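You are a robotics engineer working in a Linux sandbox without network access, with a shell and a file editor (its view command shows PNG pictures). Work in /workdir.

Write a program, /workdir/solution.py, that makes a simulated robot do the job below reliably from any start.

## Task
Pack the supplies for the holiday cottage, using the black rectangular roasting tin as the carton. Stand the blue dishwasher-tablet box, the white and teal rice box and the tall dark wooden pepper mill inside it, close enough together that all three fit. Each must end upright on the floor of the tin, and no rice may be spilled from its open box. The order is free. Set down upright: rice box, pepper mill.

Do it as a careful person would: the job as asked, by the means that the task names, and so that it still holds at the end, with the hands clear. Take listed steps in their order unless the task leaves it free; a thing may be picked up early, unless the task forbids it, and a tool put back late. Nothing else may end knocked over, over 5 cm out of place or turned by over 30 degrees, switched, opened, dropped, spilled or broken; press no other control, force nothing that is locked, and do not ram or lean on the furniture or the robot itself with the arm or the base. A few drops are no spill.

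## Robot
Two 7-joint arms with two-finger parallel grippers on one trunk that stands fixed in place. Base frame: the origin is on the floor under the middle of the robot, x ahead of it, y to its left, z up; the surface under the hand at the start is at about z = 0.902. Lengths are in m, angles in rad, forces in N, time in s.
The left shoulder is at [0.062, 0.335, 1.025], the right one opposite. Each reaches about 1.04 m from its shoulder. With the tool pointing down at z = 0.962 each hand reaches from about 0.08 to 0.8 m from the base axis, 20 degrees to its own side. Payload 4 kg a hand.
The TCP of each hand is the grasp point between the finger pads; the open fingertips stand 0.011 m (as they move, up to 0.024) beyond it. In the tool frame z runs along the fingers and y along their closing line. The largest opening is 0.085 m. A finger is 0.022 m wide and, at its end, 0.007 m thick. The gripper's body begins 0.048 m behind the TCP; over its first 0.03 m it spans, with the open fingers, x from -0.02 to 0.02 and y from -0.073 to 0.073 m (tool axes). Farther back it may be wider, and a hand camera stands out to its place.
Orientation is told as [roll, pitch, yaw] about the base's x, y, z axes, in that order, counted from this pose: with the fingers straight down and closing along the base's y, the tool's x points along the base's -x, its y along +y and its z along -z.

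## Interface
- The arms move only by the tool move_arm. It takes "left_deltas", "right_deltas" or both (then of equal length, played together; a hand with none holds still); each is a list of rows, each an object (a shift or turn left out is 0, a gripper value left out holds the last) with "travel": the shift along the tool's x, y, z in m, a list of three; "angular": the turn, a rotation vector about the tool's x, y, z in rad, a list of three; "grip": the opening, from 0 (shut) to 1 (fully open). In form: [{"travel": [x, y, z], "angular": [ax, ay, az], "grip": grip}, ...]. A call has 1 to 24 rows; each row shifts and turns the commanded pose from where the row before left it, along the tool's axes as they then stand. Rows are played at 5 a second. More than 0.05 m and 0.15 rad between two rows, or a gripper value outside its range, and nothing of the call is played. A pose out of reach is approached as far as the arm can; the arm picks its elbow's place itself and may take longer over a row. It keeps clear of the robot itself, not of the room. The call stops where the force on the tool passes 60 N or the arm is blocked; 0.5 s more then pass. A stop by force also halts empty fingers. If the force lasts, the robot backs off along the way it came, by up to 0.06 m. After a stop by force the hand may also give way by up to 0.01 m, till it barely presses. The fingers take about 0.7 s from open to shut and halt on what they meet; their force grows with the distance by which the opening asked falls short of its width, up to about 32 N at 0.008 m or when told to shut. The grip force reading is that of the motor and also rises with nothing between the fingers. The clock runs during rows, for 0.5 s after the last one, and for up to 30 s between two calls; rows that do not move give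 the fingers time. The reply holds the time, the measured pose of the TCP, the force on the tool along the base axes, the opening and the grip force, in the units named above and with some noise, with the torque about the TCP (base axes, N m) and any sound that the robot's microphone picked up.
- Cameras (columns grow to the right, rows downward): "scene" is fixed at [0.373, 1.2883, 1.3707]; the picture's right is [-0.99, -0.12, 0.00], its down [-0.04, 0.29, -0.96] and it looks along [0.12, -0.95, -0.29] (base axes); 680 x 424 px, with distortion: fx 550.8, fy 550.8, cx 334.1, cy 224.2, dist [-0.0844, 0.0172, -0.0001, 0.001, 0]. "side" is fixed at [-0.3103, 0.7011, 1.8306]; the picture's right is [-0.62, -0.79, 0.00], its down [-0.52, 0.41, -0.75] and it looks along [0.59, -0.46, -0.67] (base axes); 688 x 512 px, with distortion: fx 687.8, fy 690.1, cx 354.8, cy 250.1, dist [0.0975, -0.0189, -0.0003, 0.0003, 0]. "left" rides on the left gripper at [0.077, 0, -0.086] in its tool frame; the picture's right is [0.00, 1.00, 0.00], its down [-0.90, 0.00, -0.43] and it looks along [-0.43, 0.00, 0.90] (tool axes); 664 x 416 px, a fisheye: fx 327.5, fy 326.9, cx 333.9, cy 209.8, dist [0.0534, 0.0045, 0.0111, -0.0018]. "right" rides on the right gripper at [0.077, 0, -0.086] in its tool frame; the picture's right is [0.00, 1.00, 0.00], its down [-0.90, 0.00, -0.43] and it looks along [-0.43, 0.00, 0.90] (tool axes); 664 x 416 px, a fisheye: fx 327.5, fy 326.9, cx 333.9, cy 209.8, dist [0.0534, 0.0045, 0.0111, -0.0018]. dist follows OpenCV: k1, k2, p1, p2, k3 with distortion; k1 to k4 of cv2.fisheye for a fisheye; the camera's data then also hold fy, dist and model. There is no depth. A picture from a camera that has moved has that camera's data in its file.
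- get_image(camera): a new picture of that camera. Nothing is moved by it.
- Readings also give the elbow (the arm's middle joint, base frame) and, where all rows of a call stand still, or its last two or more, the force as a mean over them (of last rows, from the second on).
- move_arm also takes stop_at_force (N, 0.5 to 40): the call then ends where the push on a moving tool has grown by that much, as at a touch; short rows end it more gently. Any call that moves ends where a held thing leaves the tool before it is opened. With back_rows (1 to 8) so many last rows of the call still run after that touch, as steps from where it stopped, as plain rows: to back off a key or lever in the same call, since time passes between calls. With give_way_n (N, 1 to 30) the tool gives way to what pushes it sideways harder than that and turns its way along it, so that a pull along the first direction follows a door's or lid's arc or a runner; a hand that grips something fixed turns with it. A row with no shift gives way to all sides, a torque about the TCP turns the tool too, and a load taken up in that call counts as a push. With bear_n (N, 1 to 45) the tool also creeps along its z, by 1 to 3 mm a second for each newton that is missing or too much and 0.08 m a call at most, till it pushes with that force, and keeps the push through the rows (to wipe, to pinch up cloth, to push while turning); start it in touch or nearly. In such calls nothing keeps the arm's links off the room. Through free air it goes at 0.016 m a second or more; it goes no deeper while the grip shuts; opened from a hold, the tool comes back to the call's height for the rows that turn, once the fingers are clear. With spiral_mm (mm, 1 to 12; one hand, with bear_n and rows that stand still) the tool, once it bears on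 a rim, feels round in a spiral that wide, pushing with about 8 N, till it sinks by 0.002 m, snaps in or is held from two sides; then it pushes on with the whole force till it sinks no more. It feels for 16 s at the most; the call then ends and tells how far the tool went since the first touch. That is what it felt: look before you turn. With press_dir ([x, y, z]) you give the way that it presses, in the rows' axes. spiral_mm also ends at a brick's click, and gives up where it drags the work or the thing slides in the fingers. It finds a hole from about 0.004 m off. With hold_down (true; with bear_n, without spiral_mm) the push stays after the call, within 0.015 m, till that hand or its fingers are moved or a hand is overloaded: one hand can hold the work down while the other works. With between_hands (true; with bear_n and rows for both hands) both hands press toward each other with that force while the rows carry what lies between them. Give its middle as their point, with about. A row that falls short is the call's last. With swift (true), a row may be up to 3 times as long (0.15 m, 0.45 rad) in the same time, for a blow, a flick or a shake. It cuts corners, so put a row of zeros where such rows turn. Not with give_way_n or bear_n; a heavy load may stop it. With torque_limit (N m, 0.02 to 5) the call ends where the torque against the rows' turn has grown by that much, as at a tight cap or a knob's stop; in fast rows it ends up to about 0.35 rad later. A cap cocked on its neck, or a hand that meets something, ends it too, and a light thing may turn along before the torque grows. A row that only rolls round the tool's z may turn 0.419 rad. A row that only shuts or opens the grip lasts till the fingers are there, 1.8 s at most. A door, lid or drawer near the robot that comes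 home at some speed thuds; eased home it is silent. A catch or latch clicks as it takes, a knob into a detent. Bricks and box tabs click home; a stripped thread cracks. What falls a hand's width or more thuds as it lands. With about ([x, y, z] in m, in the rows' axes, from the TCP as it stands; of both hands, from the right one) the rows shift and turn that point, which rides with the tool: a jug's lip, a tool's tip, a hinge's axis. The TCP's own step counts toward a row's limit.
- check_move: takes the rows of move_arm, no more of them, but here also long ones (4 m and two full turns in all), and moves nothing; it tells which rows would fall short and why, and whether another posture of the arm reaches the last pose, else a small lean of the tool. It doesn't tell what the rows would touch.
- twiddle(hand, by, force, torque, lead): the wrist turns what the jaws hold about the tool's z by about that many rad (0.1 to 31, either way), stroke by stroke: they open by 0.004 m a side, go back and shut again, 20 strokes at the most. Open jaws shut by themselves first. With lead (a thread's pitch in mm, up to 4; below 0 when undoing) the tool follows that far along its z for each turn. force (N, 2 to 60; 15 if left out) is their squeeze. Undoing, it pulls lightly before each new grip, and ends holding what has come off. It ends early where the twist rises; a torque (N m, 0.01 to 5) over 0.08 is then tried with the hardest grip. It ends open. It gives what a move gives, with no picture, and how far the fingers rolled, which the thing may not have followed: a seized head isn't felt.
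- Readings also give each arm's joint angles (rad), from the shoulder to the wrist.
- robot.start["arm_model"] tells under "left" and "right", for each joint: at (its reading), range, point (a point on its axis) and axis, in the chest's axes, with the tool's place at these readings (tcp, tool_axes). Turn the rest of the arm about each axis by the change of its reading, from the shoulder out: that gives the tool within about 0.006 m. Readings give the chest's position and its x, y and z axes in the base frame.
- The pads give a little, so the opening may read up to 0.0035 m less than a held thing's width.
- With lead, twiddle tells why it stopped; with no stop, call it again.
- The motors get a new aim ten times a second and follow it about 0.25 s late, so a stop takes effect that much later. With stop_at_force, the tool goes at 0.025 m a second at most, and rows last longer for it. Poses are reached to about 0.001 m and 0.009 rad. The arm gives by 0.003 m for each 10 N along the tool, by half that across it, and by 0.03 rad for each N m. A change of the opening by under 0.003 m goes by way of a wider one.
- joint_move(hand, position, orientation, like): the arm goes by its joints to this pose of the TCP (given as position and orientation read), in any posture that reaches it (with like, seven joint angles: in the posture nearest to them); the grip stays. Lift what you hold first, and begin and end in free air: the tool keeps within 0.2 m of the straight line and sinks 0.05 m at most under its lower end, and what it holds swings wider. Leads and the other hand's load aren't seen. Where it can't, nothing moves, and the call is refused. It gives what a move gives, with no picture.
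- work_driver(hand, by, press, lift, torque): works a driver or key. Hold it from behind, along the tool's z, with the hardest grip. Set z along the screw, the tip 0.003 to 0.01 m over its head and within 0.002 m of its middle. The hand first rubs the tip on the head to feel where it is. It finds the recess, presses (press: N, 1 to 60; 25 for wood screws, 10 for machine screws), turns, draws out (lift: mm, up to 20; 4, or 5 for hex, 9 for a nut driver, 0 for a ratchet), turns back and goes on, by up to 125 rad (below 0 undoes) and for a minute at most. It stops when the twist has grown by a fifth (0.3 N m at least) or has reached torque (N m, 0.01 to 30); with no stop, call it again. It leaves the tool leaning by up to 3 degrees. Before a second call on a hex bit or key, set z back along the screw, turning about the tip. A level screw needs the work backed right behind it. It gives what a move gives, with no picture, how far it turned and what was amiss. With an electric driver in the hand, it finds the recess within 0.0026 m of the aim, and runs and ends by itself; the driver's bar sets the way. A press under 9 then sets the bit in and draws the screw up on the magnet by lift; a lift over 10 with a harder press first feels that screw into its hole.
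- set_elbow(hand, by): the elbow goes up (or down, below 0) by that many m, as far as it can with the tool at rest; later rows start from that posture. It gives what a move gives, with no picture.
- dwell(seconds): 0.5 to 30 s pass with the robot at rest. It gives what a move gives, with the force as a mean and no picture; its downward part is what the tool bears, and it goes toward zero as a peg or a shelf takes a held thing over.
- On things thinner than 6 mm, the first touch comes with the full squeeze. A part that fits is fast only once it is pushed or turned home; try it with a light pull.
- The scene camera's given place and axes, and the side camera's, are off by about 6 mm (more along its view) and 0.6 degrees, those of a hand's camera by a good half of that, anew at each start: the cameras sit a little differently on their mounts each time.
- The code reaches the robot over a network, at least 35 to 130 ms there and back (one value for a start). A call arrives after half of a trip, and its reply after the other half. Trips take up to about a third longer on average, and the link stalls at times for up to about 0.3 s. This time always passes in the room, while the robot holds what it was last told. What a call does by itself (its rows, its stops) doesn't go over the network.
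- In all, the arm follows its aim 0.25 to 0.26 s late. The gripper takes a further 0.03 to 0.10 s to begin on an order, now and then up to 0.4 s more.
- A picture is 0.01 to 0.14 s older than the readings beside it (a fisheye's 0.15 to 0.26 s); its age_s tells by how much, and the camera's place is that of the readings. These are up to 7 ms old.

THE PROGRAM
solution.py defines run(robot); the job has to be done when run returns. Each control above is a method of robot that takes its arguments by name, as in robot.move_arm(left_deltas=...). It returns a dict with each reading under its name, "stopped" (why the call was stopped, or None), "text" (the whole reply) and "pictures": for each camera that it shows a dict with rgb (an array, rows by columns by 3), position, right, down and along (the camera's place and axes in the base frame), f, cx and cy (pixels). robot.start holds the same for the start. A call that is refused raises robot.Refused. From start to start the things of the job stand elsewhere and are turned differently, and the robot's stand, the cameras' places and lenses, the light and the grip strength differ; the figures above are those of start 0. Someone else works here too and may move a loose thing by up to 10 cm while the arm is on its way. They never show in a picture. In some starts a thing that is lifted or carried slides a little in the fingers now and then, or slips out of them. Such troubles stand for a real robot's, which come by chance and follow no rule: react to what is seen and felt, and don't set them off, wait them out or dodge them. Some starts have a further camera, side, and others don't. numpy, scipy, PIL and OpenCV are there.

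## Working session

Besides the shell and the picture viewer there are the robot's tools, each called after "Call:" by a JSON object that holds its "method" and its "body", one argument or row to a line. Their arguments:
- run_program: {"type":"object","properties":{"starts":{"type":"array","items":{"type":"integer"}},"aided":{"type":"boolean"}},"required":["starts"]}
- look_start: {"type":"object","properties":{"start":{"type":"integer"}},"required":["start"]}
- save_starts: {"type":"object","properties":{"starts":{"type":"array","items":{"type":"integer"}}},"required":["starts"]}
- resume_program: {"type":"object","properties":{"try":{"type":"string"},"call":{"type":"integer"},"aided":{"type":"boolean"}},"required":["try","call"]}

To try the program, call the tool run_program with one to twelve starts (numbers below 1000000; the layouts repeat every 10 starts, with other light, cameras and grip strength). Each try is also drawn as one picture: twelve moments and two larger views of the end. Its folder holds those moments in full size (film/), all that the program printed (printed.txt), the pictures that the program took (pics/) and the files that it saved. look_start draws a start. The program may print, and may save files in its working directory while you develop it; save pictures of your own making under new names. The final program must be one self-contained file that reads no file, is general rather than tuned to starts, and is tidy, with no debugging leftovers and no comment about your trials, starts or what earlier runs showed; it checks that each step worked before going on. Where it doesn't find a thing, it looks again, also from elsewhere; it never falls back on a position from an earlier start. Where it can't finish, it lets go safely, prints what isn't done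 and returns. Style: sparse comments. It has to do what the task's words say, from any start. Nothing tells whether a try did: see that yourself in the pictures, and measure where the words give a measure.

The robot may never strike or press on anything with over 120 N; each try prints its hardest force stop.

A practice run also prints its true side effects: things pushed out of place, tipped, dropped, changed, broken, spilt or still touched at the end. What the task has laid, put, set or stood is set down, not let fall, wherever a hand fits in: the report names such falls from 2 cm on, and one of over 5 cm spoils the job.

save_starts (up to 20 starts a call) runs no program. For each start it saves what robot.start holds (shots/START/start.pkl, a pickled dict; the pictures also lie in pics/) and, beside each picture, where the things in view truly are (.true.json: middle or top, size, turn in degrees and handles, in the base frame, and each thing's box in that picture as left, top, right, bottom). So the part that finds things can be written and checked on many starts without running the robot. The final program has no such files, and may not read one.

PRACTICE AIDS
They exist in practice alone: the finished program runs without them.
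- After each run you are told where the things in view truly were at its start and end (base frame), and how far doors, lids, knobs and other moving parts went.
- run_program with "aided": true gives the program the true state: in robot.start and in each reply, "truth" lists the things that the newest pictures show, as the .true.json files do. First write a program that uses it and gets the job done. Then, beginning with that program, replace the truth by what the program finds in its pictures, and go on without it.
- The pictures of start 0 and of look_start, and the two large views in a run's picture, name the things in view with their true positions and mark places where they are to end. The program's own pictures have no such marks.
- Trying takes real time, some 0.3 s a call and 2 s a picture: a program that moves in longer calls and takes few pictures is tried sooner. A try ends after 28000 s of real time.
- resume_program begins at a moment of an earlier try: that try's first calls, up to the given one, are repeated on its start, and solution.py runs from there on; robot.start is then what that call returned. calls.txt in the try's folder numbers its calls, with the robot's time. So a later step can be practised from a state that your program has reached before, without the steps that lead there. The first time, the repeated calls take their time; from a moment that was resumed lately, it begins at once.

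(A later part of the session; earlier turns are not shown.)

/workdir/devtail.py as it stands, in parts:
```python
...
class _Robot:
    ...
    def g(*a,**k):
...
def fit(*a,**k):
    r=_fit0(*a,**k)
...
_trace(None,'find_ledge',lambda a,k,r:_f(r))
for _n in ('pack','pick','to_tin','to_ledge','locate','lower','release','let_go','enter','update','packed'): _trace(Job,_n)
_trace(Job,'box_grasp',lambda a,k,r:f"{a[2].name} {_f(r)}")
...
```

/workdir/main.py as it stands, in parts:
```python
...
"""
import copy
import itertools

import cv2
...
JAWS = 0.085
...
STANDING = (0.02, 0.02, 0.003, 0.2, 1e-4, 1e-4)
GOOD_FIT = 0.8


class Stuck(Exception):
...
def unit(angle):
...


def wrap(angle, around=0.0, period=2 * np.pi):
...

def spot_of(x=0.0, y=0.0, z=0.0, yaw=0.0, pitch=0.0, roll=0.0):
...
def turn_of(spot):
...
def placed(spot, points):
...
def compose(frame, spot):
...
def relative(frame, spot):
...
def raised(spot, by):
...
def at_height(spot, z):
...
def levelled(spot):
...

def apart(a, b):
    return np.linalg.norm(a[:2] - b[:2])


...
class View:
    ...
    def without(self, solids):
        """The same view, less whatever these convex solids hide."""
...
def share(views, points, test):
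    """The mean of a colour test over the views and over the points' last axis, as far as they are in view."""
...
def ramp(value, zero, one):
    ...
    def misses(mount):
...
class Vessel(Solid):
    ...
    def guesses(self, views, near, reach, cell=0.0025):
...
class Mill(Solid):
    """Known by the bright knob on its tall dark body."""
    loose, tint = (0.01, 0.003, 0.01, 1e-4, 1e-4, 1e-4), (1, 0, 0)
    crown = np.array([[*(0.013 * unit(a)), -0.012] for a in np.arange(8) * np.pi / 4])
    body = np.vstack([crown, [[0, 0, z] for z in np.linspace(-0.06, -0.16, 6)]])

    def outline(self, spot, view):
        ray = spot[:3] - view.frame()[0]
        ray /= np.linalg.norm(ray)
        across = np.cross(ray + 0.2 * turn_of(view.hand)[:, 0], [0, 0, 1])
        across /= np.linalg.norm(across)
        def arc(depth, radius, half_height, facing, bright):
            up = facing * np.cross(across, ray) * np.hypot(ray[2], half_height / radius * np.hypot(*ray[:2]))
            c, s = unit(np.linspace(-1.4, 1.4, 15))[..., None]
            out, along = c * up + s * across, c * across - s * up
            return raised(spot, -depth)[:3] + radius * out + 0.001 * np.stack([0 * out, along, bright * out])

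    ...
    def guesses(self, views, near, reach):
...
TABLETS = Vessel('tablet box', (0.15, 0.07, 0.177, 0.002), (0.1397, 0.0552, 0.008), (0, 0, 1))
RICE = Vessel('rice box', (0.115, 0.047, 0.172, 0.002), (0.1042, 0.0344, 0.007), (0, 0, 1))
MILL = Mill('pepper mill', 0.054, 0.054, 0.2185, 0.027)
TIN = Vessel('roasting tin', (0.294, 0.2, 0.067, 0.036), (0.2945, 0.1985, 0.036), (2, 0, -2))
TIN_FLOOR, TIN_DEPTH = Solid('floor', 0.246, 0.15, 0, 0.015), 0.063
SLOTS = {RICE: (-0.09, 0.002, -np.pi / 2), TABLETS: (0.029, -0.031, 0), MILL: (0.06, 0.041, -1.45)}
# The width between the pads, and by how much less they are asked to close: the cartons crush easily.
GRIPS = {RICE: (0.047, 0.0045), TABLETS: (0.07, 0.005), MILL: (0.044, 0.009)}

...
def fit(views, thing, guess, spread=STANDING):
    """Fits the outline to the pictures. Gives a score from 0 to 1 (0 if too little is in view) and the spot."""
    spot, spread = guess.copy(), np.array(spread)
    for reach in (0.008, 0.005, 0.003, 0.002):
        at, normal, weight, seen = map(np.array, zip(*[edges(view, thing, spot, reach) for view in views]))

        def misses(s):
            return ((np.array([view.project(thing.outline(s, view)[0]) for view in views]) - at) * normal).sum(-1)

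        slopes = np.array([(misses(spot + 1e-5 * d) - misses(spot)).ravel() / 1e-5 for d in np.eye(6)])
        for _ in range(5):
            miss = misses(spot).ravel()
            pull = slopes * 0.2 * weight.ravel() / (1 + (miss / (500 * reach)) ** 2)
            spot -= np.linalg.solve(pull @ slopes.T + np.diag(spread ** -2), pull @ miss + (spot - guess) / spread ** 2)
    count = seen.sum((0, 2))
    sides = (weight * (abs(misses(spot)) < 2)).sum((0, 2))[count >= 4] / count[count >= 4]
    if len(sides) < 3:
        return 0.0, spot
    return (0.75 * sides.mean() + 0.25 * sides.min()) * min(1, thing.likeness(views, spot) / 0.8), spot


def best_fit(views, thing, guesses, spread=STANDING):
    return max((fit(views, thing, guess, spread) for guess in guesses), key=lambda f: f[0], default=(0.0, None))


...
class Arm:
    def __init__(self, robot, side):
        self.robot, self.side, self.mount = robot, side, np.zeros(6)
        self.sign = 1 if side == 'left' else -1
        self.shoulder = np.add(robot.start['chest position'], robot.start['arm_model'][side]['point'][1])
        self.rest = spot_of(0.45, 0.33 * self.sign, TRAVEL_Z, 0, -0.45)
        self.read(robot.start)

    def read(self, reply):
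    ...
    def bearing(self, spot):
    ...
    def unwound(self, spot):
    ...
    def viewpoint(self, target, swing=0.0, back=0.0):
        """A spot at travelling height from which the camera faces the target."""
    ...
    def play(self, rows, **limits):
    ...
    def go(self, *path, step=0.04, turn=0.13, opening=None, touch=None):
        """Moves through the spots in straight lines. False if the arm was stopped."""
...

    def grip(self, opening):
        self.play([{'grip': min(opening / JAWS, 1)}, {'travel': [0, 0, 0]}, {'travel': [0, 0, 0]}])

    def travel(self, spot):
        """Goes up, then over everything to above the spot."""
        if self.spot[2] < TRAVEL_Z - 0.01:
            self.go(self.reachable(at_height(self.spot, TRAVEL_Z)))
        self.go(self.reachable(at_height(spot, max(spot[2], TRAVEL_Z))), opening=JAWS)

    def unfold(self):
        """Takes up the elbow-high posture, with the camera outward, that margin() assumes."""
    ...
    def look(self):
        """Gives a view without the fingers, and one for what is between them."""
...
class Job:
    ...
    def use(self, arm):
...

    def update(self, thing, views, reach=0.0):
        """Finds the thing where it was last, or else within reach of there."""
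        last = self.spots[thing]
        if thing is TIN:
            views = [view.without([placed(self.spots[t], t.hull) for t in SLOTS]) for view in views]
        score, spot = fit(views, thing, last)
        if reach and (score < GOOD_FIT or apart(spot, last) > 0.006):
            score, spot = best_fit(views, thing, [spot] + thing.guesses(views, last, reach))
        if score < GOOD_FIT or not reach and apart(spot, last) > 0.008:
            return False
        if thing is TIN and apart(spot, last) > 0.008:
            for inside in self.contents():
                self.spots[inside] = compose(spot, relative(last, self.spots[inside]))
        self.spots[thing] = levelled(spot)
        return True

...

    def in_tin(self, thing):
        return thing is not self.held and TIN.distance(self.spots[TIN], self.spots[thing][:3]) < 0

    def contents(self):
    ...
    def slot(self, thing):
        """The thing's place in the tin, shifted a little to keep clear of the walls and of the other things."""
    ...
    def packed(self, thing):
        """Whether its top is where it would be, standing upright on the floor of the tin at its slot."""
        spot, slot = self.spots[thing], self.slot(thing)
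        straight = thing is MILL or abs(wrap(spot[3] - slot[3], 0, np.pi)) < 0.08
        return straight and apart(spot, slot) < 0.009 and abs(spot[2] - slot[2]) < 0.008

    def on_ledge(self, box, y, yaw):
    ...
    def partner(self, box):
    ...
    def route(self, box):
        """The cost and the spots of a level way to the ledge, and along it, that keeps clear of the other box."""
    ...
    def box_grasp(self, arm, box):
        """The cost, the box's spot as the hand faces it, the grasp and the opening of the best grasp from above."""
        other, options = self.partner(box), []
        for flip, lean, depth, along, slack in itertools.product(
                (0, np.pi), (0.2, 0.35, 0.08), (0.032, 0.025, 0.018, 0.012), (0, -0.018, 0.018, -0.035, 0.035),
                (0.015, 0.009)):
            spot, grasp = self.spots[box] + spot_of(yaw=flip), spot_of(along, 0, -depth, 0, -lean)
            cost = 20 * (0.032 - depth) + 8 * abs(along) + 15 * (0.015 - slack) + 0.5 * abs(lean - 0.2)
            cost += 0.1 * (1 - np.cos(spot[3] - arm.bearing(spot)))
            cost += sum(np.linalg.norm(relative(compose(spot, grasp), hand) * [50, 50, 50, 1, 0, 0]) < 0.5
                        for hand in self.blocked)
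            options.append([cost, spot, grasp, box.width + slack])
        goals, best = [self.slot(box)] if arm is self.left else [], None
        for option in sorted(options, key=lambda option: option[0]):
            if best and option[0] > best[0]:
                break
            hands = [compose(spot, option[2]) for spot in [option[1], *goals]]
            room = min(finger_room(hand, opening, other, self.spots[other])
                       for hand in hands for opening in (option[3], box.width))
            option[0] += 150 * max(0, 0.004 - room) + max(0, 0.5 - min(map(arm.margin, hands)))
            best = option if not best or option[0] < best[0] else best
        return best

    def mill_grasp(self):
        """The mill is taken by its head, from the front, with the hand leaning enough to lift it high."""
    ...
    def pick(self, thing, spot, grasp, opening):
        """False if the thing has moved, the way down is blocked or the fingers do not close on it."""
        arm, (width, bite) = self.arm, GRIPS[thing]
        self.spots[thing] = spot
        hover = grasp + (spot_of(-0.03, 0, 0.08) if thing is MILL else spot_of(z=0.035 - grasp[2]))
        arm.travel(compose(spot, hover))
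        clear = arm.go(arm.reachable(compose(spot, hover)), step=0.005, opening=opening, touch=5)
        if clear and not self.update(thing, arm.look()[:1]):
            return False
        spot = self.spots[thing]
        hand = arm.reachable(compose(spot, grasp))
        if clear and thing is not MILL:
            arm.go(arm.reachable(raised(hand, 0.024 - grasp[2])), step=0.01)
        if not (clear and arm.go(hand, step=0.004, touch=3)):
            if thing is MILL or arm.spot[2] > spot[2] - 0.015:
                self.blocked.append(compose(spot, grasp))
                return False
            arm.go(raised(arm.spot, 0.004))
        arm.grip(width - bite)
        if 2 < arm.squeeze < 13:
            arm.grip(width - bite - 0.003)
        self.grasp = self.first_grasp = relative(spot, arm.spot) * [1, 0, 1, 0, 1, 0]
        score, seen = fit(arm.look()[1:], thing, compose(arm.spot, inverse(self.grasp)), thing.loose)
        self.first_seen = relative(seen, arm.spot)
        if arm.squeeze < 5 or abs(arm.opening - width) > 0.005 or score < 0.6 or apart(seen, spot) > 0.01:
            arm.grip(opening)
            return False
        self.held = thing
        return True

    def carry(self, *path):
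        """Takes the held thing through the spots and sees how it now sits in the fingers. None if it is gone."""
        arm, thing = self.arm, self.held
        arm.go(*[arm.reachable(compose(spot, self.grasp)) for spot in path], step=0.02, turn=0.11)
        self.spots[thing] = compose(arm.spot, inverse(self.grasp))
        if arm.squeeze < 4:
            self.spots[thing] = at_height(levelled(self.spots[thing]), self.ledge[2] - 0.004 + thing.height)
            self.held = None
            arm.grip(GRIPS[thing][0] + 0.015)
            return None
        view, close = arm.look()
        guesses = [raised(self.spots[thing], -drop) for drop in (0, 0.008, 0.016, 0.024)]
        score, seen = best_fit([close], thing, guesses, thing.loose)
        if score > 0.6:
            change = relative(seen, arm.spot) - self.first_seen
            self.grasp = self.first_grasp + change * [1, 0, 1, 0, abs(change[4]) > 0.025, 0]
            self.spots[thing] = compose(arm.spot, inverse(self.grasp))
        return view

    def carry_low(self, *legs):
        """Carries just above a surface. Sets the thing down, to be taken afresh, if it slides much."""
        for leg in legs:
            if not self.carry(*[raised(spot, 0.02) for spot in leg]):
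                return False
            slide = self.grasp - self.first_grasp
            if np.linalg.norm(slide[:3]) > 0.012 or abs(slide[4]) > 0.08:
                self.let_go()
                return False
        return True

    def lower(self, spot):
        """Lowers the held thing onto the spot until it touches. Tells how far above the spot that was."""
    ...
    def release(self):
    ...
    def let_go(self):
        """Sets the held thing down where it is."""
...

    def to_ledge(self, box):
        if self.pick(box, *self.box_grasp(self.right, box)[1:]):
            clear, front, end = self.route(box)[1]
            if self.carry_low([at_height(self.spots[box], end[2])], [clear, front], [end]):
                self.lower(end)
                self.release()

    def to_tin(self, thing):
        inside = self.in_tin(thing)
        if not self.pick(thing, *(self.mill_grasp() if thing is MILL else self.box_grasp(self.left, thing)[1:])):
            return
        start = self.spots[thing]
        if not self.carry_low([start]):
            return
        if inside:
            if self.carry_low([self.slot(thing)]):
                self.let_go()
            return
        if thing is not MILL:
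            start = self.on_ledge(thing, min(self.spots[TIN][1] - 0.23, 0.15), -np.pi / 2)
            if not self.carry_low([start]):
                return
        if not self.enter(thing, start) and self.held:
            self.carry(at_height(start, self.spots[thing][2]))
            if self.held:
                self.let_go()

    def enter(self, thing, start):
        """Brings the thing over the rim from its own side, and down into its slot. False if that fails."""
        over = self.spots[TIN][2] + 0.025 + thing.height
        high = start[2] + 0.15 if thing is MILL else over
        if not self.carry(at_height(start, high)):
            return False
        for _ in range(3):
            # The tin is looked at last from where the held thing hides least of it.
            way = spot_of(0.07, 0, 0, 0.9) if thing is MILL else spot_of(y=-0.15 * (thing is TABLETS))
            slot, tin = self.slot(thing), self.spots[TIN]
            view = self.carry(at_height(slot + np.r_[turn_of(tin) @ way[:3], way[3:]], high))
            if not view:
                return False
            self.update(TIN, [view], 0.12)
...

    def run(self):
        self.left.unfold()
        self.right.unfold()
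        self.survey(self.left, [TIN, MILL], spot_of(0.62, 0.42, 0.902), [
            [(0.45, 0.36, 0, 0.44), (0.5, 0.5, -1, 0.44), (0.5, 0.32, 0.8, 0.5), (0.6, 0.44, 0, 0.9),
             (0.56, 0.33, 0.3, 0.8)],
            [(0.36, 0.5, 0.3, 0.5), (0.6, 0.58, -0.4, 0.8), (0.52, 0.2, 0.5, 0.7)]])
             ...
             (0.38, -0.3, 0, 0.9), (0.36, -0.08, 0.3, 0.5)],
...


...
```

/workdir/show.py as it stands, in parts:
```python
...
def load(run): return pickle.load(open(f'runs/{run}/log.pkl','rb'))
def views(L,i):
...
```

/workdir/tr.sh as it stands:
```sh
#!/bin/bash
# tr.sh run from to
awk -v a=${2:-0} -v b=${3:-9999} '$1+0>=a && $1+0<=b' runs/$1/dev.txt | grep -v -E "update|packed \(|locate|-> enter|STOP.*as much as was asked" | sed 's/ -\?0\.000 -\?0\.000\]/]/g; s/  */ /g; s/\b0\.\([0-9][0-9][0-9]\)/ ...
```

View /workdir/v/s.png

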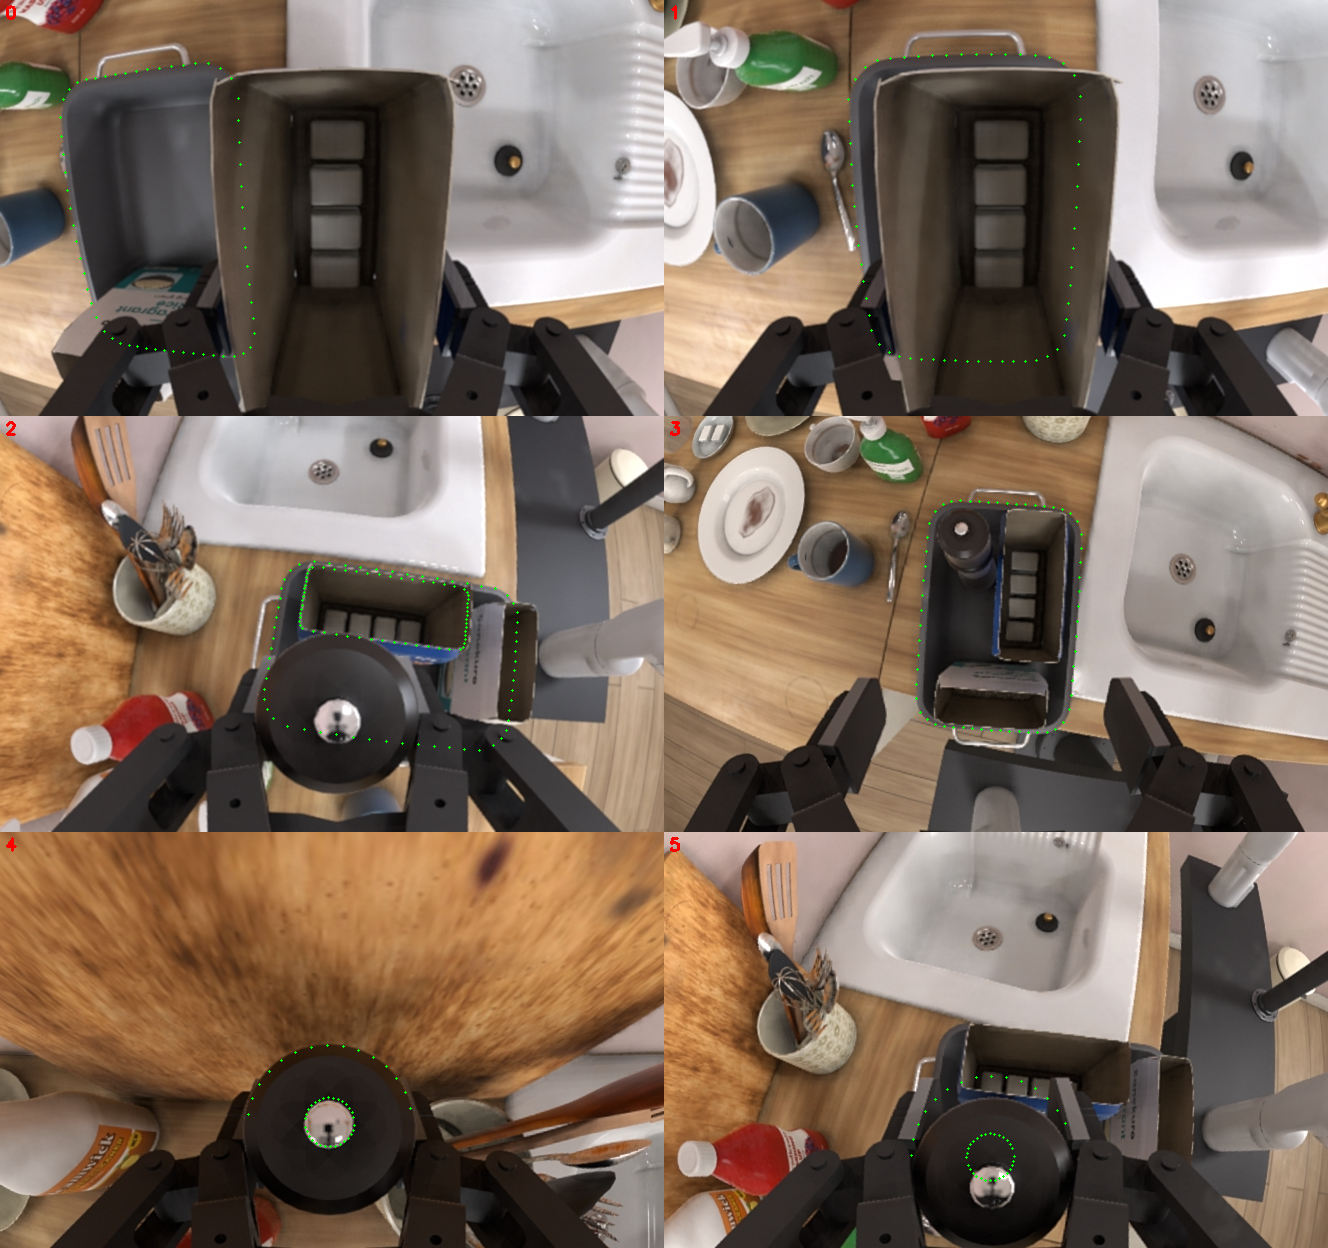

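```bash
cd /workdir; cat main.py > solution.py; cat >> solution.py <<'E'


def run(robot):
    job = Job(robot); arm = job.right
    job.left.unfold(); arm.unfold()
    arm.travel(spot_of(0.5, -0.28, 1.27, 0, -0.44))
    T = {t['name']: t for t in robot.get_image(camera='right')['truth'] if 'centre' in t}
    for name, box in (('fragrant rice box', RICE), ('dishwasher tablet box', TABLETS)):
        t = T[name]
        spot = spot_of(*t['centre'][:2], t['centre'][2] - t['size'][2] / 2 + box.height, wrap(np.radians(t['yaw']), 0.2, np.pi))
        for lean in (0.2, 0.0):
            for slack in (0.015, 0.004):
                hand = compose(spot, spot_of(0, 0, 0, 0, -lean))
                if arm.spot[2] > 1.2 or apart(arm.spot, hand) > 0.02: arm.travel(hand)
                arm.go(raised(hand, 0.03), opening=box.width + 0.015)
                arm.go(raised(hand, -0.02), step=0.004, touch=3)
                arm.grip(box.width + slack)
                ok = arm.go(raised(hand, -0.075), step=0.002, touch=2)
                print(name, lean, slack, ok, 'depth', round(spot[2] - arm.spot[2], 4), arm.opening)
                arm.go(raised(hand, -0.02)); arm.grip(box.width + 0.015); arm.go(raised(hand, 0.03))
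        for depth in (0.032, 0.04, 0.046):
            hand = compose(spot, spot_of(0, 0, -depth, 0, -0.2))
            arm.go(raised(hand, depth + 0.03))
            if arm.go(hand, step=0.004, touch=3):
                arm.grip(GRIPS[box][0] - GRIPS[box][1])
                r = robot.dwell(seconds=1); robot.get_image(camera='right')
                print(name, 'grip at', depth, arm.opening, arm.squeeze, r['right_ft_force'])
                arm.grip(box.width + 0.015)
            else: print('blocked at', spot[2] - arm.spot[2])
        arm.travel(arm.spot)
E
```

```text
(no output)
```

Call:
{"method": "run_program", "body": {
  "starts": [5],
  "aided": true
}}

```text
start 5: the program ran to its end; ended at 220 s after 100 calls; force stops 0; side effects: none; picture: runs/008_start5/film.png
truly, at the start (base frame, m): dishwasher tablet box middle [0.56, -0.233, 0.991], turned -13.0 degrees; roasting tin top [0.43, 0.39, 0.908], turned 0.0 degrees; fragrant rice box middle [0.506, -0.355, 0.99], turned 1.0 degrees; pepper mill middle [0.772, 0.431, 0.981], turned -90.0 degrees; soap dispenser pump middle [0.59, 0.58, 1.062], slid to -0.0 (shut 0.0, open 0.013); roasting tin middle [0.43, 0.39, 0.936], turned 0.0 degrees; washing-up liquid cap middle [0.685, 0.515, 1.12], turned -55.0 degrees; teaspoon middle [0.45, 0.535, 0.911], turned 5.0 degrees; mug middle [0.42, 0.62, 0.951], turned 110.0 degrees; soap dispenser middle [0.59, 0.57, 0.972], turned -90.0 degrees; washing-up liquid middle [0.685, 0.515, 1.015], turned -55.0 degrees; table spoon middle [0.701, 0.343, 0.99], turned 129.0 degrees; small whisk middle [0.701, 0.332, 1.004], turned -69.0 degrees; fork middle [0.716, 0.368, 0.984], turned -38.0 degrees; pepper mill head middle [0.772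, 0.431, 1.087], turned to -0.0 degrees (shut 0.0, open 360.0); bowl scraper middle [0.726, 0.318, 0.997], turned -64.0 degrees
truly, at the end (base frame, m): dishwasher tablet box middle [0.559, -0.233, 0.991], turned -13.0 degrees; roasting tin top [0.43, 0.39, 0.908], turned 0.0 degrees; fragrant rice box middle [0.507, -0.355, 0.99], turned 1.0 degrees; pepper mill middle [0.772, 0.431, 0.981], turned -90.0 degrees; tap spout middle [0.714, -0.16, 1.16], turned to -0.0 degrees (shut 0.0, open 40.0); tap lever middle [0.731, -0.141, 1.01], turned to 0.0 degrees (shut 0.0, open 30.0); washing-up liquid cap middle [0.685, 0.515, 1.12], turned -55.0 degrees; small whisk middle [0.701, 0.332, 1.004], turned -69.0 degrees; table spoon middle [0.701, 0.343, 0.99], turned 129.0 degrees; dishwasher tablet middle [0.544, -0.23, 0.928], turned -13.0 degrees; dishwasher tablet middle [0.575, -0.237, 0.928], turned -13.0 degrees; dishwasher tablet middle [0.513, -0.223, 0.927], turned -13.0 degrees; dishwasher tablet middle [0.606, -0.244, 0.928], turned -13.0 degrees; tap heat collar middle [0.731, -0.172, 0.975], turned to 0.0 degrees (shut 0.0, open 70.0); roasting tin middle [0.43, 0.39, 0.936], turned 0.0 degrees; soap dispenser pump middle [0.59, 0.58, 1.062], slid to -0.0 (shut 0.0, open 0.013)
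truly, parts that move: soap dispenser pump slides from 0 (shut) to 13 (open) mm: -0 at the start, -0 to -0 on the way, -0 at the end; pepper mill head turns from 0 (shut) to 360 (open) degrees: -0 at the start, -0 to -0 on the way, -0 at the end; tap spout turns from 0 (shut) to 40 (open) degrees: -0 at the start, -0 to -0 on the way, -0 at the end; cup shelf turns from 85 (shut) to 0 (open) degrees: -0 at the start, -0 to -0 on the way, -0 at the end; tap lever turns from 0 (shut) to 30 (open) degrees: 0 at the start, 0 to 0 on the way, 0 at the end; tap heat collar turns from 0 (shut) to 70 (open) degrees: 0 at the start, 0 to 0 on the way, 0 at the end; dish rack wing turns from 72 (shut) to 0 (open) degrees: -0 at the start, -0 to -0 on the way, -0 at the end
fragrant rice box 0.2 0.015 False depth 0.0456 0.0625
fragrant rice box 0.2 0.004 False depth 0.037 0.0512
fragrant rice box 0.0 0.015 False depth 0.0495 0.0627
fragrant rice box 0.0 0.004 False depth 0.04 0.0511
fragrant rice box grip at 0.032 0.0471 18.5 [-1.0, 0.3, 0.7]
fragrant rice box grip at 0.04 0.0495 22.1 [-0.1, -0.4, 2.7]
fragrant rice box grip at 0.046 0.0508 28.8 [1.4, 0.4, 2.9]
dishwasher tablet box 0.2 0.015 False depth 0.0419 0.085
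dishwasher tablet box 0.2 0.004 False depth 0.0348 0.0744
dishwasher tablet box 0.0 0.015 False depth 0.0458 0.0856
dishwasher tablet box 0.0 0.004 False depth 0.0369 0.0744
dishwasher tablet box grip at 0.032 0.0709 20.1 [0.4, -0.4, 1.0]
dishwasher tablet box grip at 0.04 0.0752 35.2 [-1.5, 0.7, 4.8]
blocked at 0.04269999999999996
```

```bash
cd /workdir; python - <<'E'
s=open('main.py').read()
s=s.replace("return raised(spot, -depth)[:3] + radius * out","return placed(spot, [0, 0, -depth]) + radius * out")
open('main.py','w').write(s)
E
cat > t17.py <<'E'
from show import *
from main import *
import sys
np.set_printoptions(precision=3,suppress=True,linewidth=200)
for run in ['006_start0']+[f'007_start{i}' for i in (1,2,4,5,6,7,8,9)]:
    L=load(run); first=None; out=[]
    for i,l in enumerate(L):
        if l['side']!='left' or abs(l['opening']-0.044)>0.002: continue
        v=views(L,i)[1]; t=l['truth']['pepper mill']; g=l['spots']['pepper mill']
        if not l['held']: g=spot_of(*g[:3],l['spot'][3])
        sc,s=best_fit([v],MILL,[raised(g,-d) for d in (0,.008,.016,.024)],(0.01,0.003,0.01,1e-4,0.08,1e-4))
        d=s[:2]-t['centre'][:2]; tp=d@unit(s[3])/0.1415
        if not l['held']: first=s[4]-tp; ftp=tp; fp=s[4]
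        kn=share([v],placed(s,MILL.crown*[.2,.2,0]),lambda c:ramp(c.min(0),.25,.45)); kn2=share([v],placed(s,MILL.crown*[.3,.3,0]),lambda c:ramp(c.max(0),.25,.45))
        out.append(f"{'' if l['held'] else '|'}{sc:.2f} k{kn:.1f}/{kn2:.1f} d{share([v],placed(s,MILL.body),dark):.1f} p{np.degrees(s[4]-fp):.1f}/{np.degrees(tp-ftp):.1f}")
    print(run,*out,sep='  ')
E
python t17.py
```

```text
006_start0  |0.97 k0.9/0.9 d1.0 p0.0/0.0  0.97 k0.9/0.9 d1.0 p-0.0/0.1  0.97 k0.9/0.9 d1.0 p-0.3/0.1  0.97 k0.9/0.9 d1.0 p0.2/0.1  0.93 k0.9/0.9 d0.9 p2.1/0.5
007_start1  |0.97 k0.9/1.0 d1.0 p0.0/0.0  0.93 k0.9/0.9 d1.0 p-0.3/-0.6  |0.90 k0.9/1.0 d1.0 p0.0/0.0  0.90 k1.0/0.9 d1.0 p0.1/-0.3  0.97 k1.0/0.9 d1.0 p-0.2/-0.5  0.93 k1.0/0.9 d1.0 p-1.3/0.1  0.97 k1.0/0.9 d0.9 p0.9/1.1
007_start2  |1.00 k1.0/1.0 d0.9 p0.0/0.0  1.00 k1.0/1.0 d0.9 p-0.0/0.1  1.00 k0.9/0.9 d1.0 p-0.9/-0.6  1.00 k0.9/0.9 d1.0 p-1.2/-1.5  0.99 k0.9/0.9 d1.0 p-0.7/-0.8
007_start4  |0.97 k1.0/0.9 d0.9 p0.0/0.0  0.97 k1.0/0.9 d0.9 p0.3/0.1  0.97 k0.9/0.9 d0.9 p0.2/0.6  0.97 k0.9/0.9 d0.9 p-0.4/0.0  0.69 k0.9/0.9 d0.6 p3.7/2.1
007_start5  |1.00 k0.9/0.9 d1.0 p0.0/0.0  1.00 k0.9/0.9 d1.0 p0.6/0.5  0.96 k0.9/0.9 d0.9 p0.5/0.7  0.96 k0.9/0.9 d0.9 p0.9/1.0  0.88 k0.9/0.9 d0.9 p0.8/0.9
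007_start6  |0.97 k1.0/0.9 d0.8 p0.0/0.0  0.97 k0.9/0.9 d0.9 p-0.0/-0.2  0.97 k0.9/0.9 d0.9 p-0.0/-0.3  1.00 k0.9/0.9 d0.8 p0.2/-0.0  0.64 k0.9/0.9 d0.6 p5.6/2.0
007_start7  |0.87 k1.0/0.9 d0.7 p0.0/0.0  0.85 k1.0/0.9 d0.7 p1.4/-0.2  |0.97 k1.0/0.9 d0.9 p0.0/0.0  0.94 k1.0/0.9 d0.8 p-0.7/-0.7  0.93 k0.9/0.9 d0.9 p-0.3/-0.3  0.90 k0.9/0.9 d0.9 p-1.8/-1.9  0.85 k0.9/0.6 d1.0 p0.7/-3.1  |0.99 k0.9/0.9 d1.0 p0.0/0.0  1.00 k0.9/0.9 d1.0 p0.1/-0.2  1.00 k0.9/0.9 d1.0 p0.2/-0.0
007_start8  |1.00 k0.9/0.9 d1.0 p0.0/0.0  0.93 k1.0/0.9 d0.9 p0.0/-0.0  |1.00 k1.0/0.9 d1.0 p0.0/0.0  1.00 k1.0/0.9 d1.0 p0.1/-0.1  1.00 k0.9/0.9 d1.0 p-0.2/-0.2  1.00 k0.9/0.9 d1.0 p-0.3/-0.6  1.00 k0.9/0.9 d0.9 p1.0/-0.1
007_start9  |1.00 k0.9/1.0 d1.0 p0.0/0.0  1.00 k0.9/1.0 d1.0 p0.0/0.0  1.00 k0.9/1.0 d0.9 p-0.5/-0.1  1.00 k0.9/1.0 d1.0 p-0.4/-0.1  0.95 k0.9/1.0 d0.9 p-0.8/0.7
```

```bash
cd /workdir; cp main.py main_v1.py; python - <<'E'
s=open('main.py').read()
def rep(a,b):
    global s
    assert s.count(a)==1,(s.count(a),a)
    s=s.replace(a,b)
rep('''def apart(a, b):''','''def facing(spot, yaw):
    """The spot or its half turn, whichever is nearer to the yaw."""
    return spot_of(*spot[:3], wrap(spot[3], yaw, np.pi))


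def apart(a, b):''')
rep('''    loose, tint = (0.01, 0.003, 0.01, 1e-4, 1e-4, 1e-4), (1, 0, 0)''','''    loose, tint = (0.01, 0.003, 0.01, 1e-4, 0.04, 1e-4), (1, 0, 0)''')
rep('''MILL: (0.06, 0.041, -1.45)}
''','''MILL: (0.06, 0.041, -1.45)}
GATES = {RICE: (0, -0.15, 0), TABLETS: (0, -0.15, 0), MILL: (0.075, 0.02, 0)}
''')
rep('''    count = seen.sum((0, 2))
    sides = (weight * (abs(misses(spot)) < 2)).sum((0, 2))[count >= 4] / count[count >= 4]
    if len(sides) < 3:
        return 0.0, spot
''','''    count = seen.sum((0, 2))
    shown = count >= 4
    if not (shown[::2].any() and shown[1::2].any()) or shown.sum() < 3 and thing is not TIN:
        return UNSEEN, spot
    sides = (weight * (abs(misses(spot)) < 2)).sum((0, 2))[shown] / count[shown]
''')
rep('''Gives a score from 0 to 1 (0 if too little is in view) and the spot.''','''Gives a score from 0 to 1, or UNSEEN, and the spot.''')
rep('''GOOD_FIT = 0.8
''','''UNSEEN, POOR_FIT, GOOD_FIT, SURE_FIT = -1, 0.45, 0.8, 0.9
''')
rep('''default=(0.0, None))''','''default=(UNSEEN, None))''')
rep('''        self.read(robot.start)
''','''        self.asked = JAWS
        self.read(robot.start)
''')
rep('''    def grip(self, opening):
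        self.play([{'grip': min(opening / JAWS, 1)}, {'travel': [0, 0, 0]}, {'travel': [0, 0, 0]}])
''','''    def grip(self, opening):
        self.asked = opening
        self.play([{'grip': min(opening / JAWS, 1)}, {'travel': [0, 0, 0]}, {'travel': [0, 0, 0]}])

    def holding(self):
        """Whether something is between the pads. Tightens a slack grip by one step."""
        if 2 < self.squeeze < 12:
            self.grip(self.asked - 0.0032)
        return self.squeeze > 5
''')
a=s.index('    def update(self, thing, views, reach=0.0):'); b=s.index('    def in_tin(self, thing):')
s=s[:a]+'''    def seek(self, thing, views, reach):
        """The best fit where the thing was last or, if it is plainly not there, within reach of that."""
        last, covers = self.spots[thing], [t for t in SLOTS if t is self.held or thing is TIN]
        views = [view.without([placed(self.spots[t], t.hull) for t in covers]) for view in views]
        score, spot = fit(views, thing, last)
        if reach and score != UNSEEN and (score < SURE_FIT or apart(spot, last) > 0.006):
            return best_fit(views, thing, [spot] + thing.guesses(views, last, reach))
        return score, spot

    def update(self, thing, views, reach=0.0):
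        """Takes over the thing's spot from the views; a single one must leave no doubt that it has moved."""
        score, spot = self.seek(thing, views, reach)
        moved = apart(spot, self.spots[thing]) > 0.008
        if score < (SURE_FIT if moved and len(views) == 1 else GOOD_FIT) or moved and not reach:
            return False
        self.spots[thing] = levelled(spot)
        return True

    def has_moved(self, thing, view):
        score, spot = self.seek(thing, [view], 0.12)
        return UNSEEN < score < POOR_FIT or score > SURE_FIT and apart(spot, self.spots[thing]) > 0.008

    def locate(self, *things):
        """Looks at the first thing from above, and from other sides until all are found."""
        missing, views = list(things), []
        for swing, back in ((0, 0), (0.7, 0.1), (-0.7, 0.1), (0, 0.3), (1.2, 0), (-1.2, 0)):
            self.arm.travel(self.arm.viewpoint(self.spots[missing[0]], swing, back))
            views.append(self.arm.look()[0])
            missing = [t for t in missing if not self.update(t, views[-2:], 0.11 + 0.03 * len(views))]
            if not missing:
                return
        raise Stuck(f'lost sight of the {missing[0].name}')

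'''+s[b:]
rep('''        return straight and apart(spot, slot) < 0.009 and abs(spot[2] - slot[2]) < 0.008
''','''        return straight and apart(spot, slot) < 0.009 and abs(spot[2] - slot[2]) < 0.011

    def goal(self, thing, start):
        """The slot, faced so that the hand turns little from the start, and forward rather than back."""
        return facing(self.slot(thing), 0.6 * self.left.unwound(start)[3])
''')
rep('''            cost += 0.1 * (1 - np.cos(spot[3] - arm.bearing(spot)))
''','''            cost += 0.1 * (1 - np.cos(spot[3] - arm.bearing(spot)))
            # The far end has to stay in the camera's view, to tell how the box sits in the fingers.
            cost += 9 * (box.length / 2 - along > 0.08)
''')
rep('''        goals, best = [self.slot(box)] if arm is self.left else [], None
''','''        goal, best = functools.cache(lambda yaw: self.goal(box, spot_of(*self.spots[box][:3], yaw))), None
''')
rep('''            hands = [compose(spot, option[2]) for spot in [option[1], *goals]]
''','''            spots = [option[1], goal(option[1][3])] if arm is self.left else [option[1]]
            hands = [compose(spot, option[2]) for spot in spots]
''')
rep("import copy\n","import copy\nimport functools\n")
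rep('''        if 2 < arm.squeeze < 13:
            arm.grip(width - bite - 0.003)
''','''        holding = arm.holding() and abs(arm.opening - width) < 0.005
''')
rep('''        if arm.squeeze < 5 or abs(arm.opening - width) > 0.005 or score < 0.6 or apart(seen, spot) > 0.01:''',
'''        if not holding or score < POOR_FIT or apart(seen, spot) > 0.01:''')
rep("        if arm.squeeze < 4:\n","        if not arm.holding():\n")
rep('''        if score > 0.6:
            change = relative(seen, arm.spot) - self.first_seen
            self.grasp = self.first_grasp + change * [1, 0, 1, 0, abs(change[4]) > 0.025, 0]
''','''        if score > POOR_FIT:
            change = self.first_grasp + relative(seen, arm.spot) - self.first_seen - self.grasp
            self.grasp = self.grasp + change * [1, 0, 1, 0, score > SURE_FIT and abs(change[4]) > 0.025, 0]
''')
rep('''    def carry_low(self, *legs):
        """Carries just above a surface. Sets the thing down, to be taken afresh, if it slides much."""
        for leg in legs:
            if not self.carry(*[raised(spot, 0.02) for spot in leg]):
                return False
            slide = self.grasp - self.first_grasp
            if np.linalg.norm(slide[:3]) > 0.012 or abs(slide[4]) > 0.08:
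                self.let_go()
                return False
        return True
''','''    def carry_low(self, *path, slack=0.012):
        """Carries just above a surface. Sets the thing down, to be taken afresh, if it has slid too far."""
        view = self.carry(*[raised(spot, 0.02) for spot in path])
        slide = self.grasp - self.first_grasp
        if view and (np.linalg.norm(slide[:3]) > slack or abs(slide[4]) > 0.08):
            self.let_go()
            return None
        return view
''')
a=s.index('    def to_ledge(self, box):'); b=s.index('    def run(self):')
s=s[:a]+'''    def to_ledge(self, box):
        if not self.pick(box, *self.box_grasp(self.right, box)[1:]):
            return
        clear, front, end = self.route(box)[1]
        view = self.carry_low(at_height(self.spots[box], end[2]))
        if view and self.has_moved(self.partner(box), view):
            self.let_go()
        elif view and self.carry_low(clear, front) and self.carry_low(end):
            self.let_go()

    def to_tin(self, thing):
        inside = self.in_tin(thing)
        if not self.pick(thing, *(self.mill_grasp() if thing is MILL else self.box_grasp(self.left, thing)[1:])):
            return
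        start = self.spots[thing]
        goal = self.goal(thing, start)
        if not self.carry_low(start, slack=0.006):
            return
        if inside:
            if self.carry_low(goal):
                self.let_go()
            return
        if thing is not MILL:
            start = facing(self.on_ledge(thing, min(self.spots[TIN][1] - 0.23, 0.15), np.pi / 2), start[3])
            if not self.carry_low(start, slack=0.006):
                return
        self.enter(thing, start, goal)

    def enter(self, thing, start, goal):
        """Takes the thing over the rim from its own side and down to its goal, or else back to the start."""
        above = at_height(goal, self.spots[TIN][2] + 0.025 + thing.height)
        gate = above + spot_of(*turn_of(self.spots[TIN]) @ GATES[thing])
        way, landmark = [at_height(start, above[2])], TIN
        if thing is MILL:
            # It comes up and straight out from among the things at the back of the counter.
            way = [raised(start, 0.15) - spot_of(out) for out in (0, np.clip(start[0] - gate[0] - 0.03, 0, 0.13))]
            landmark = TABLETS
        if not self.carry(way[0]):
            return
        for leg in ([*way[1:], gate], [above]):
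            view = self.carry(*leg)
            if not view or self.has_moved(landmark, view):
                break
        else:
            if self.lower(goal) < 0.008:
                return self.release()
            self.carry(above)
        if self.held and self.carry(gate, *way[::-1]):
            self.let_go()

    def pack(self, thing):
        for _ in range(14):
            far = thing is not MILL and self.spots[thing][1] < self.ledge[1] - 0.1
            self.use(self.right if far else self.left)
            if far:
                self.locate(thing, *[t for t in [self.partner(thing)] if self.spots[t][1] < 0.1])
            else:
                self.locate(*self.contents(), TIN)
                if self.packed(thing):
                    return
                if not self.in_tin(thing):
                    self.locate(thing)
            if far == (thing is not MILL and self.spots[thing][1] < self.ledge[1] - 0.1):
                (self.to_ledge if far else self.to_tin)(thing)
                if not self.in_tin(thing):
                    self.locate(thing)
        raise Stuck(f'could not get the {thing.name} into its place')

'''+s[b:]
open('main.py','w').write(s)
d=open('devtail.py').read()
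d=d.replace("'update','packed')","'update','packed','has_moved')")
open('devtail.py','w').write(d)
E
python --version; cat main.py devtail.py > solution.py; python -c "import solution"
```

```text
Python 3.13.15
```

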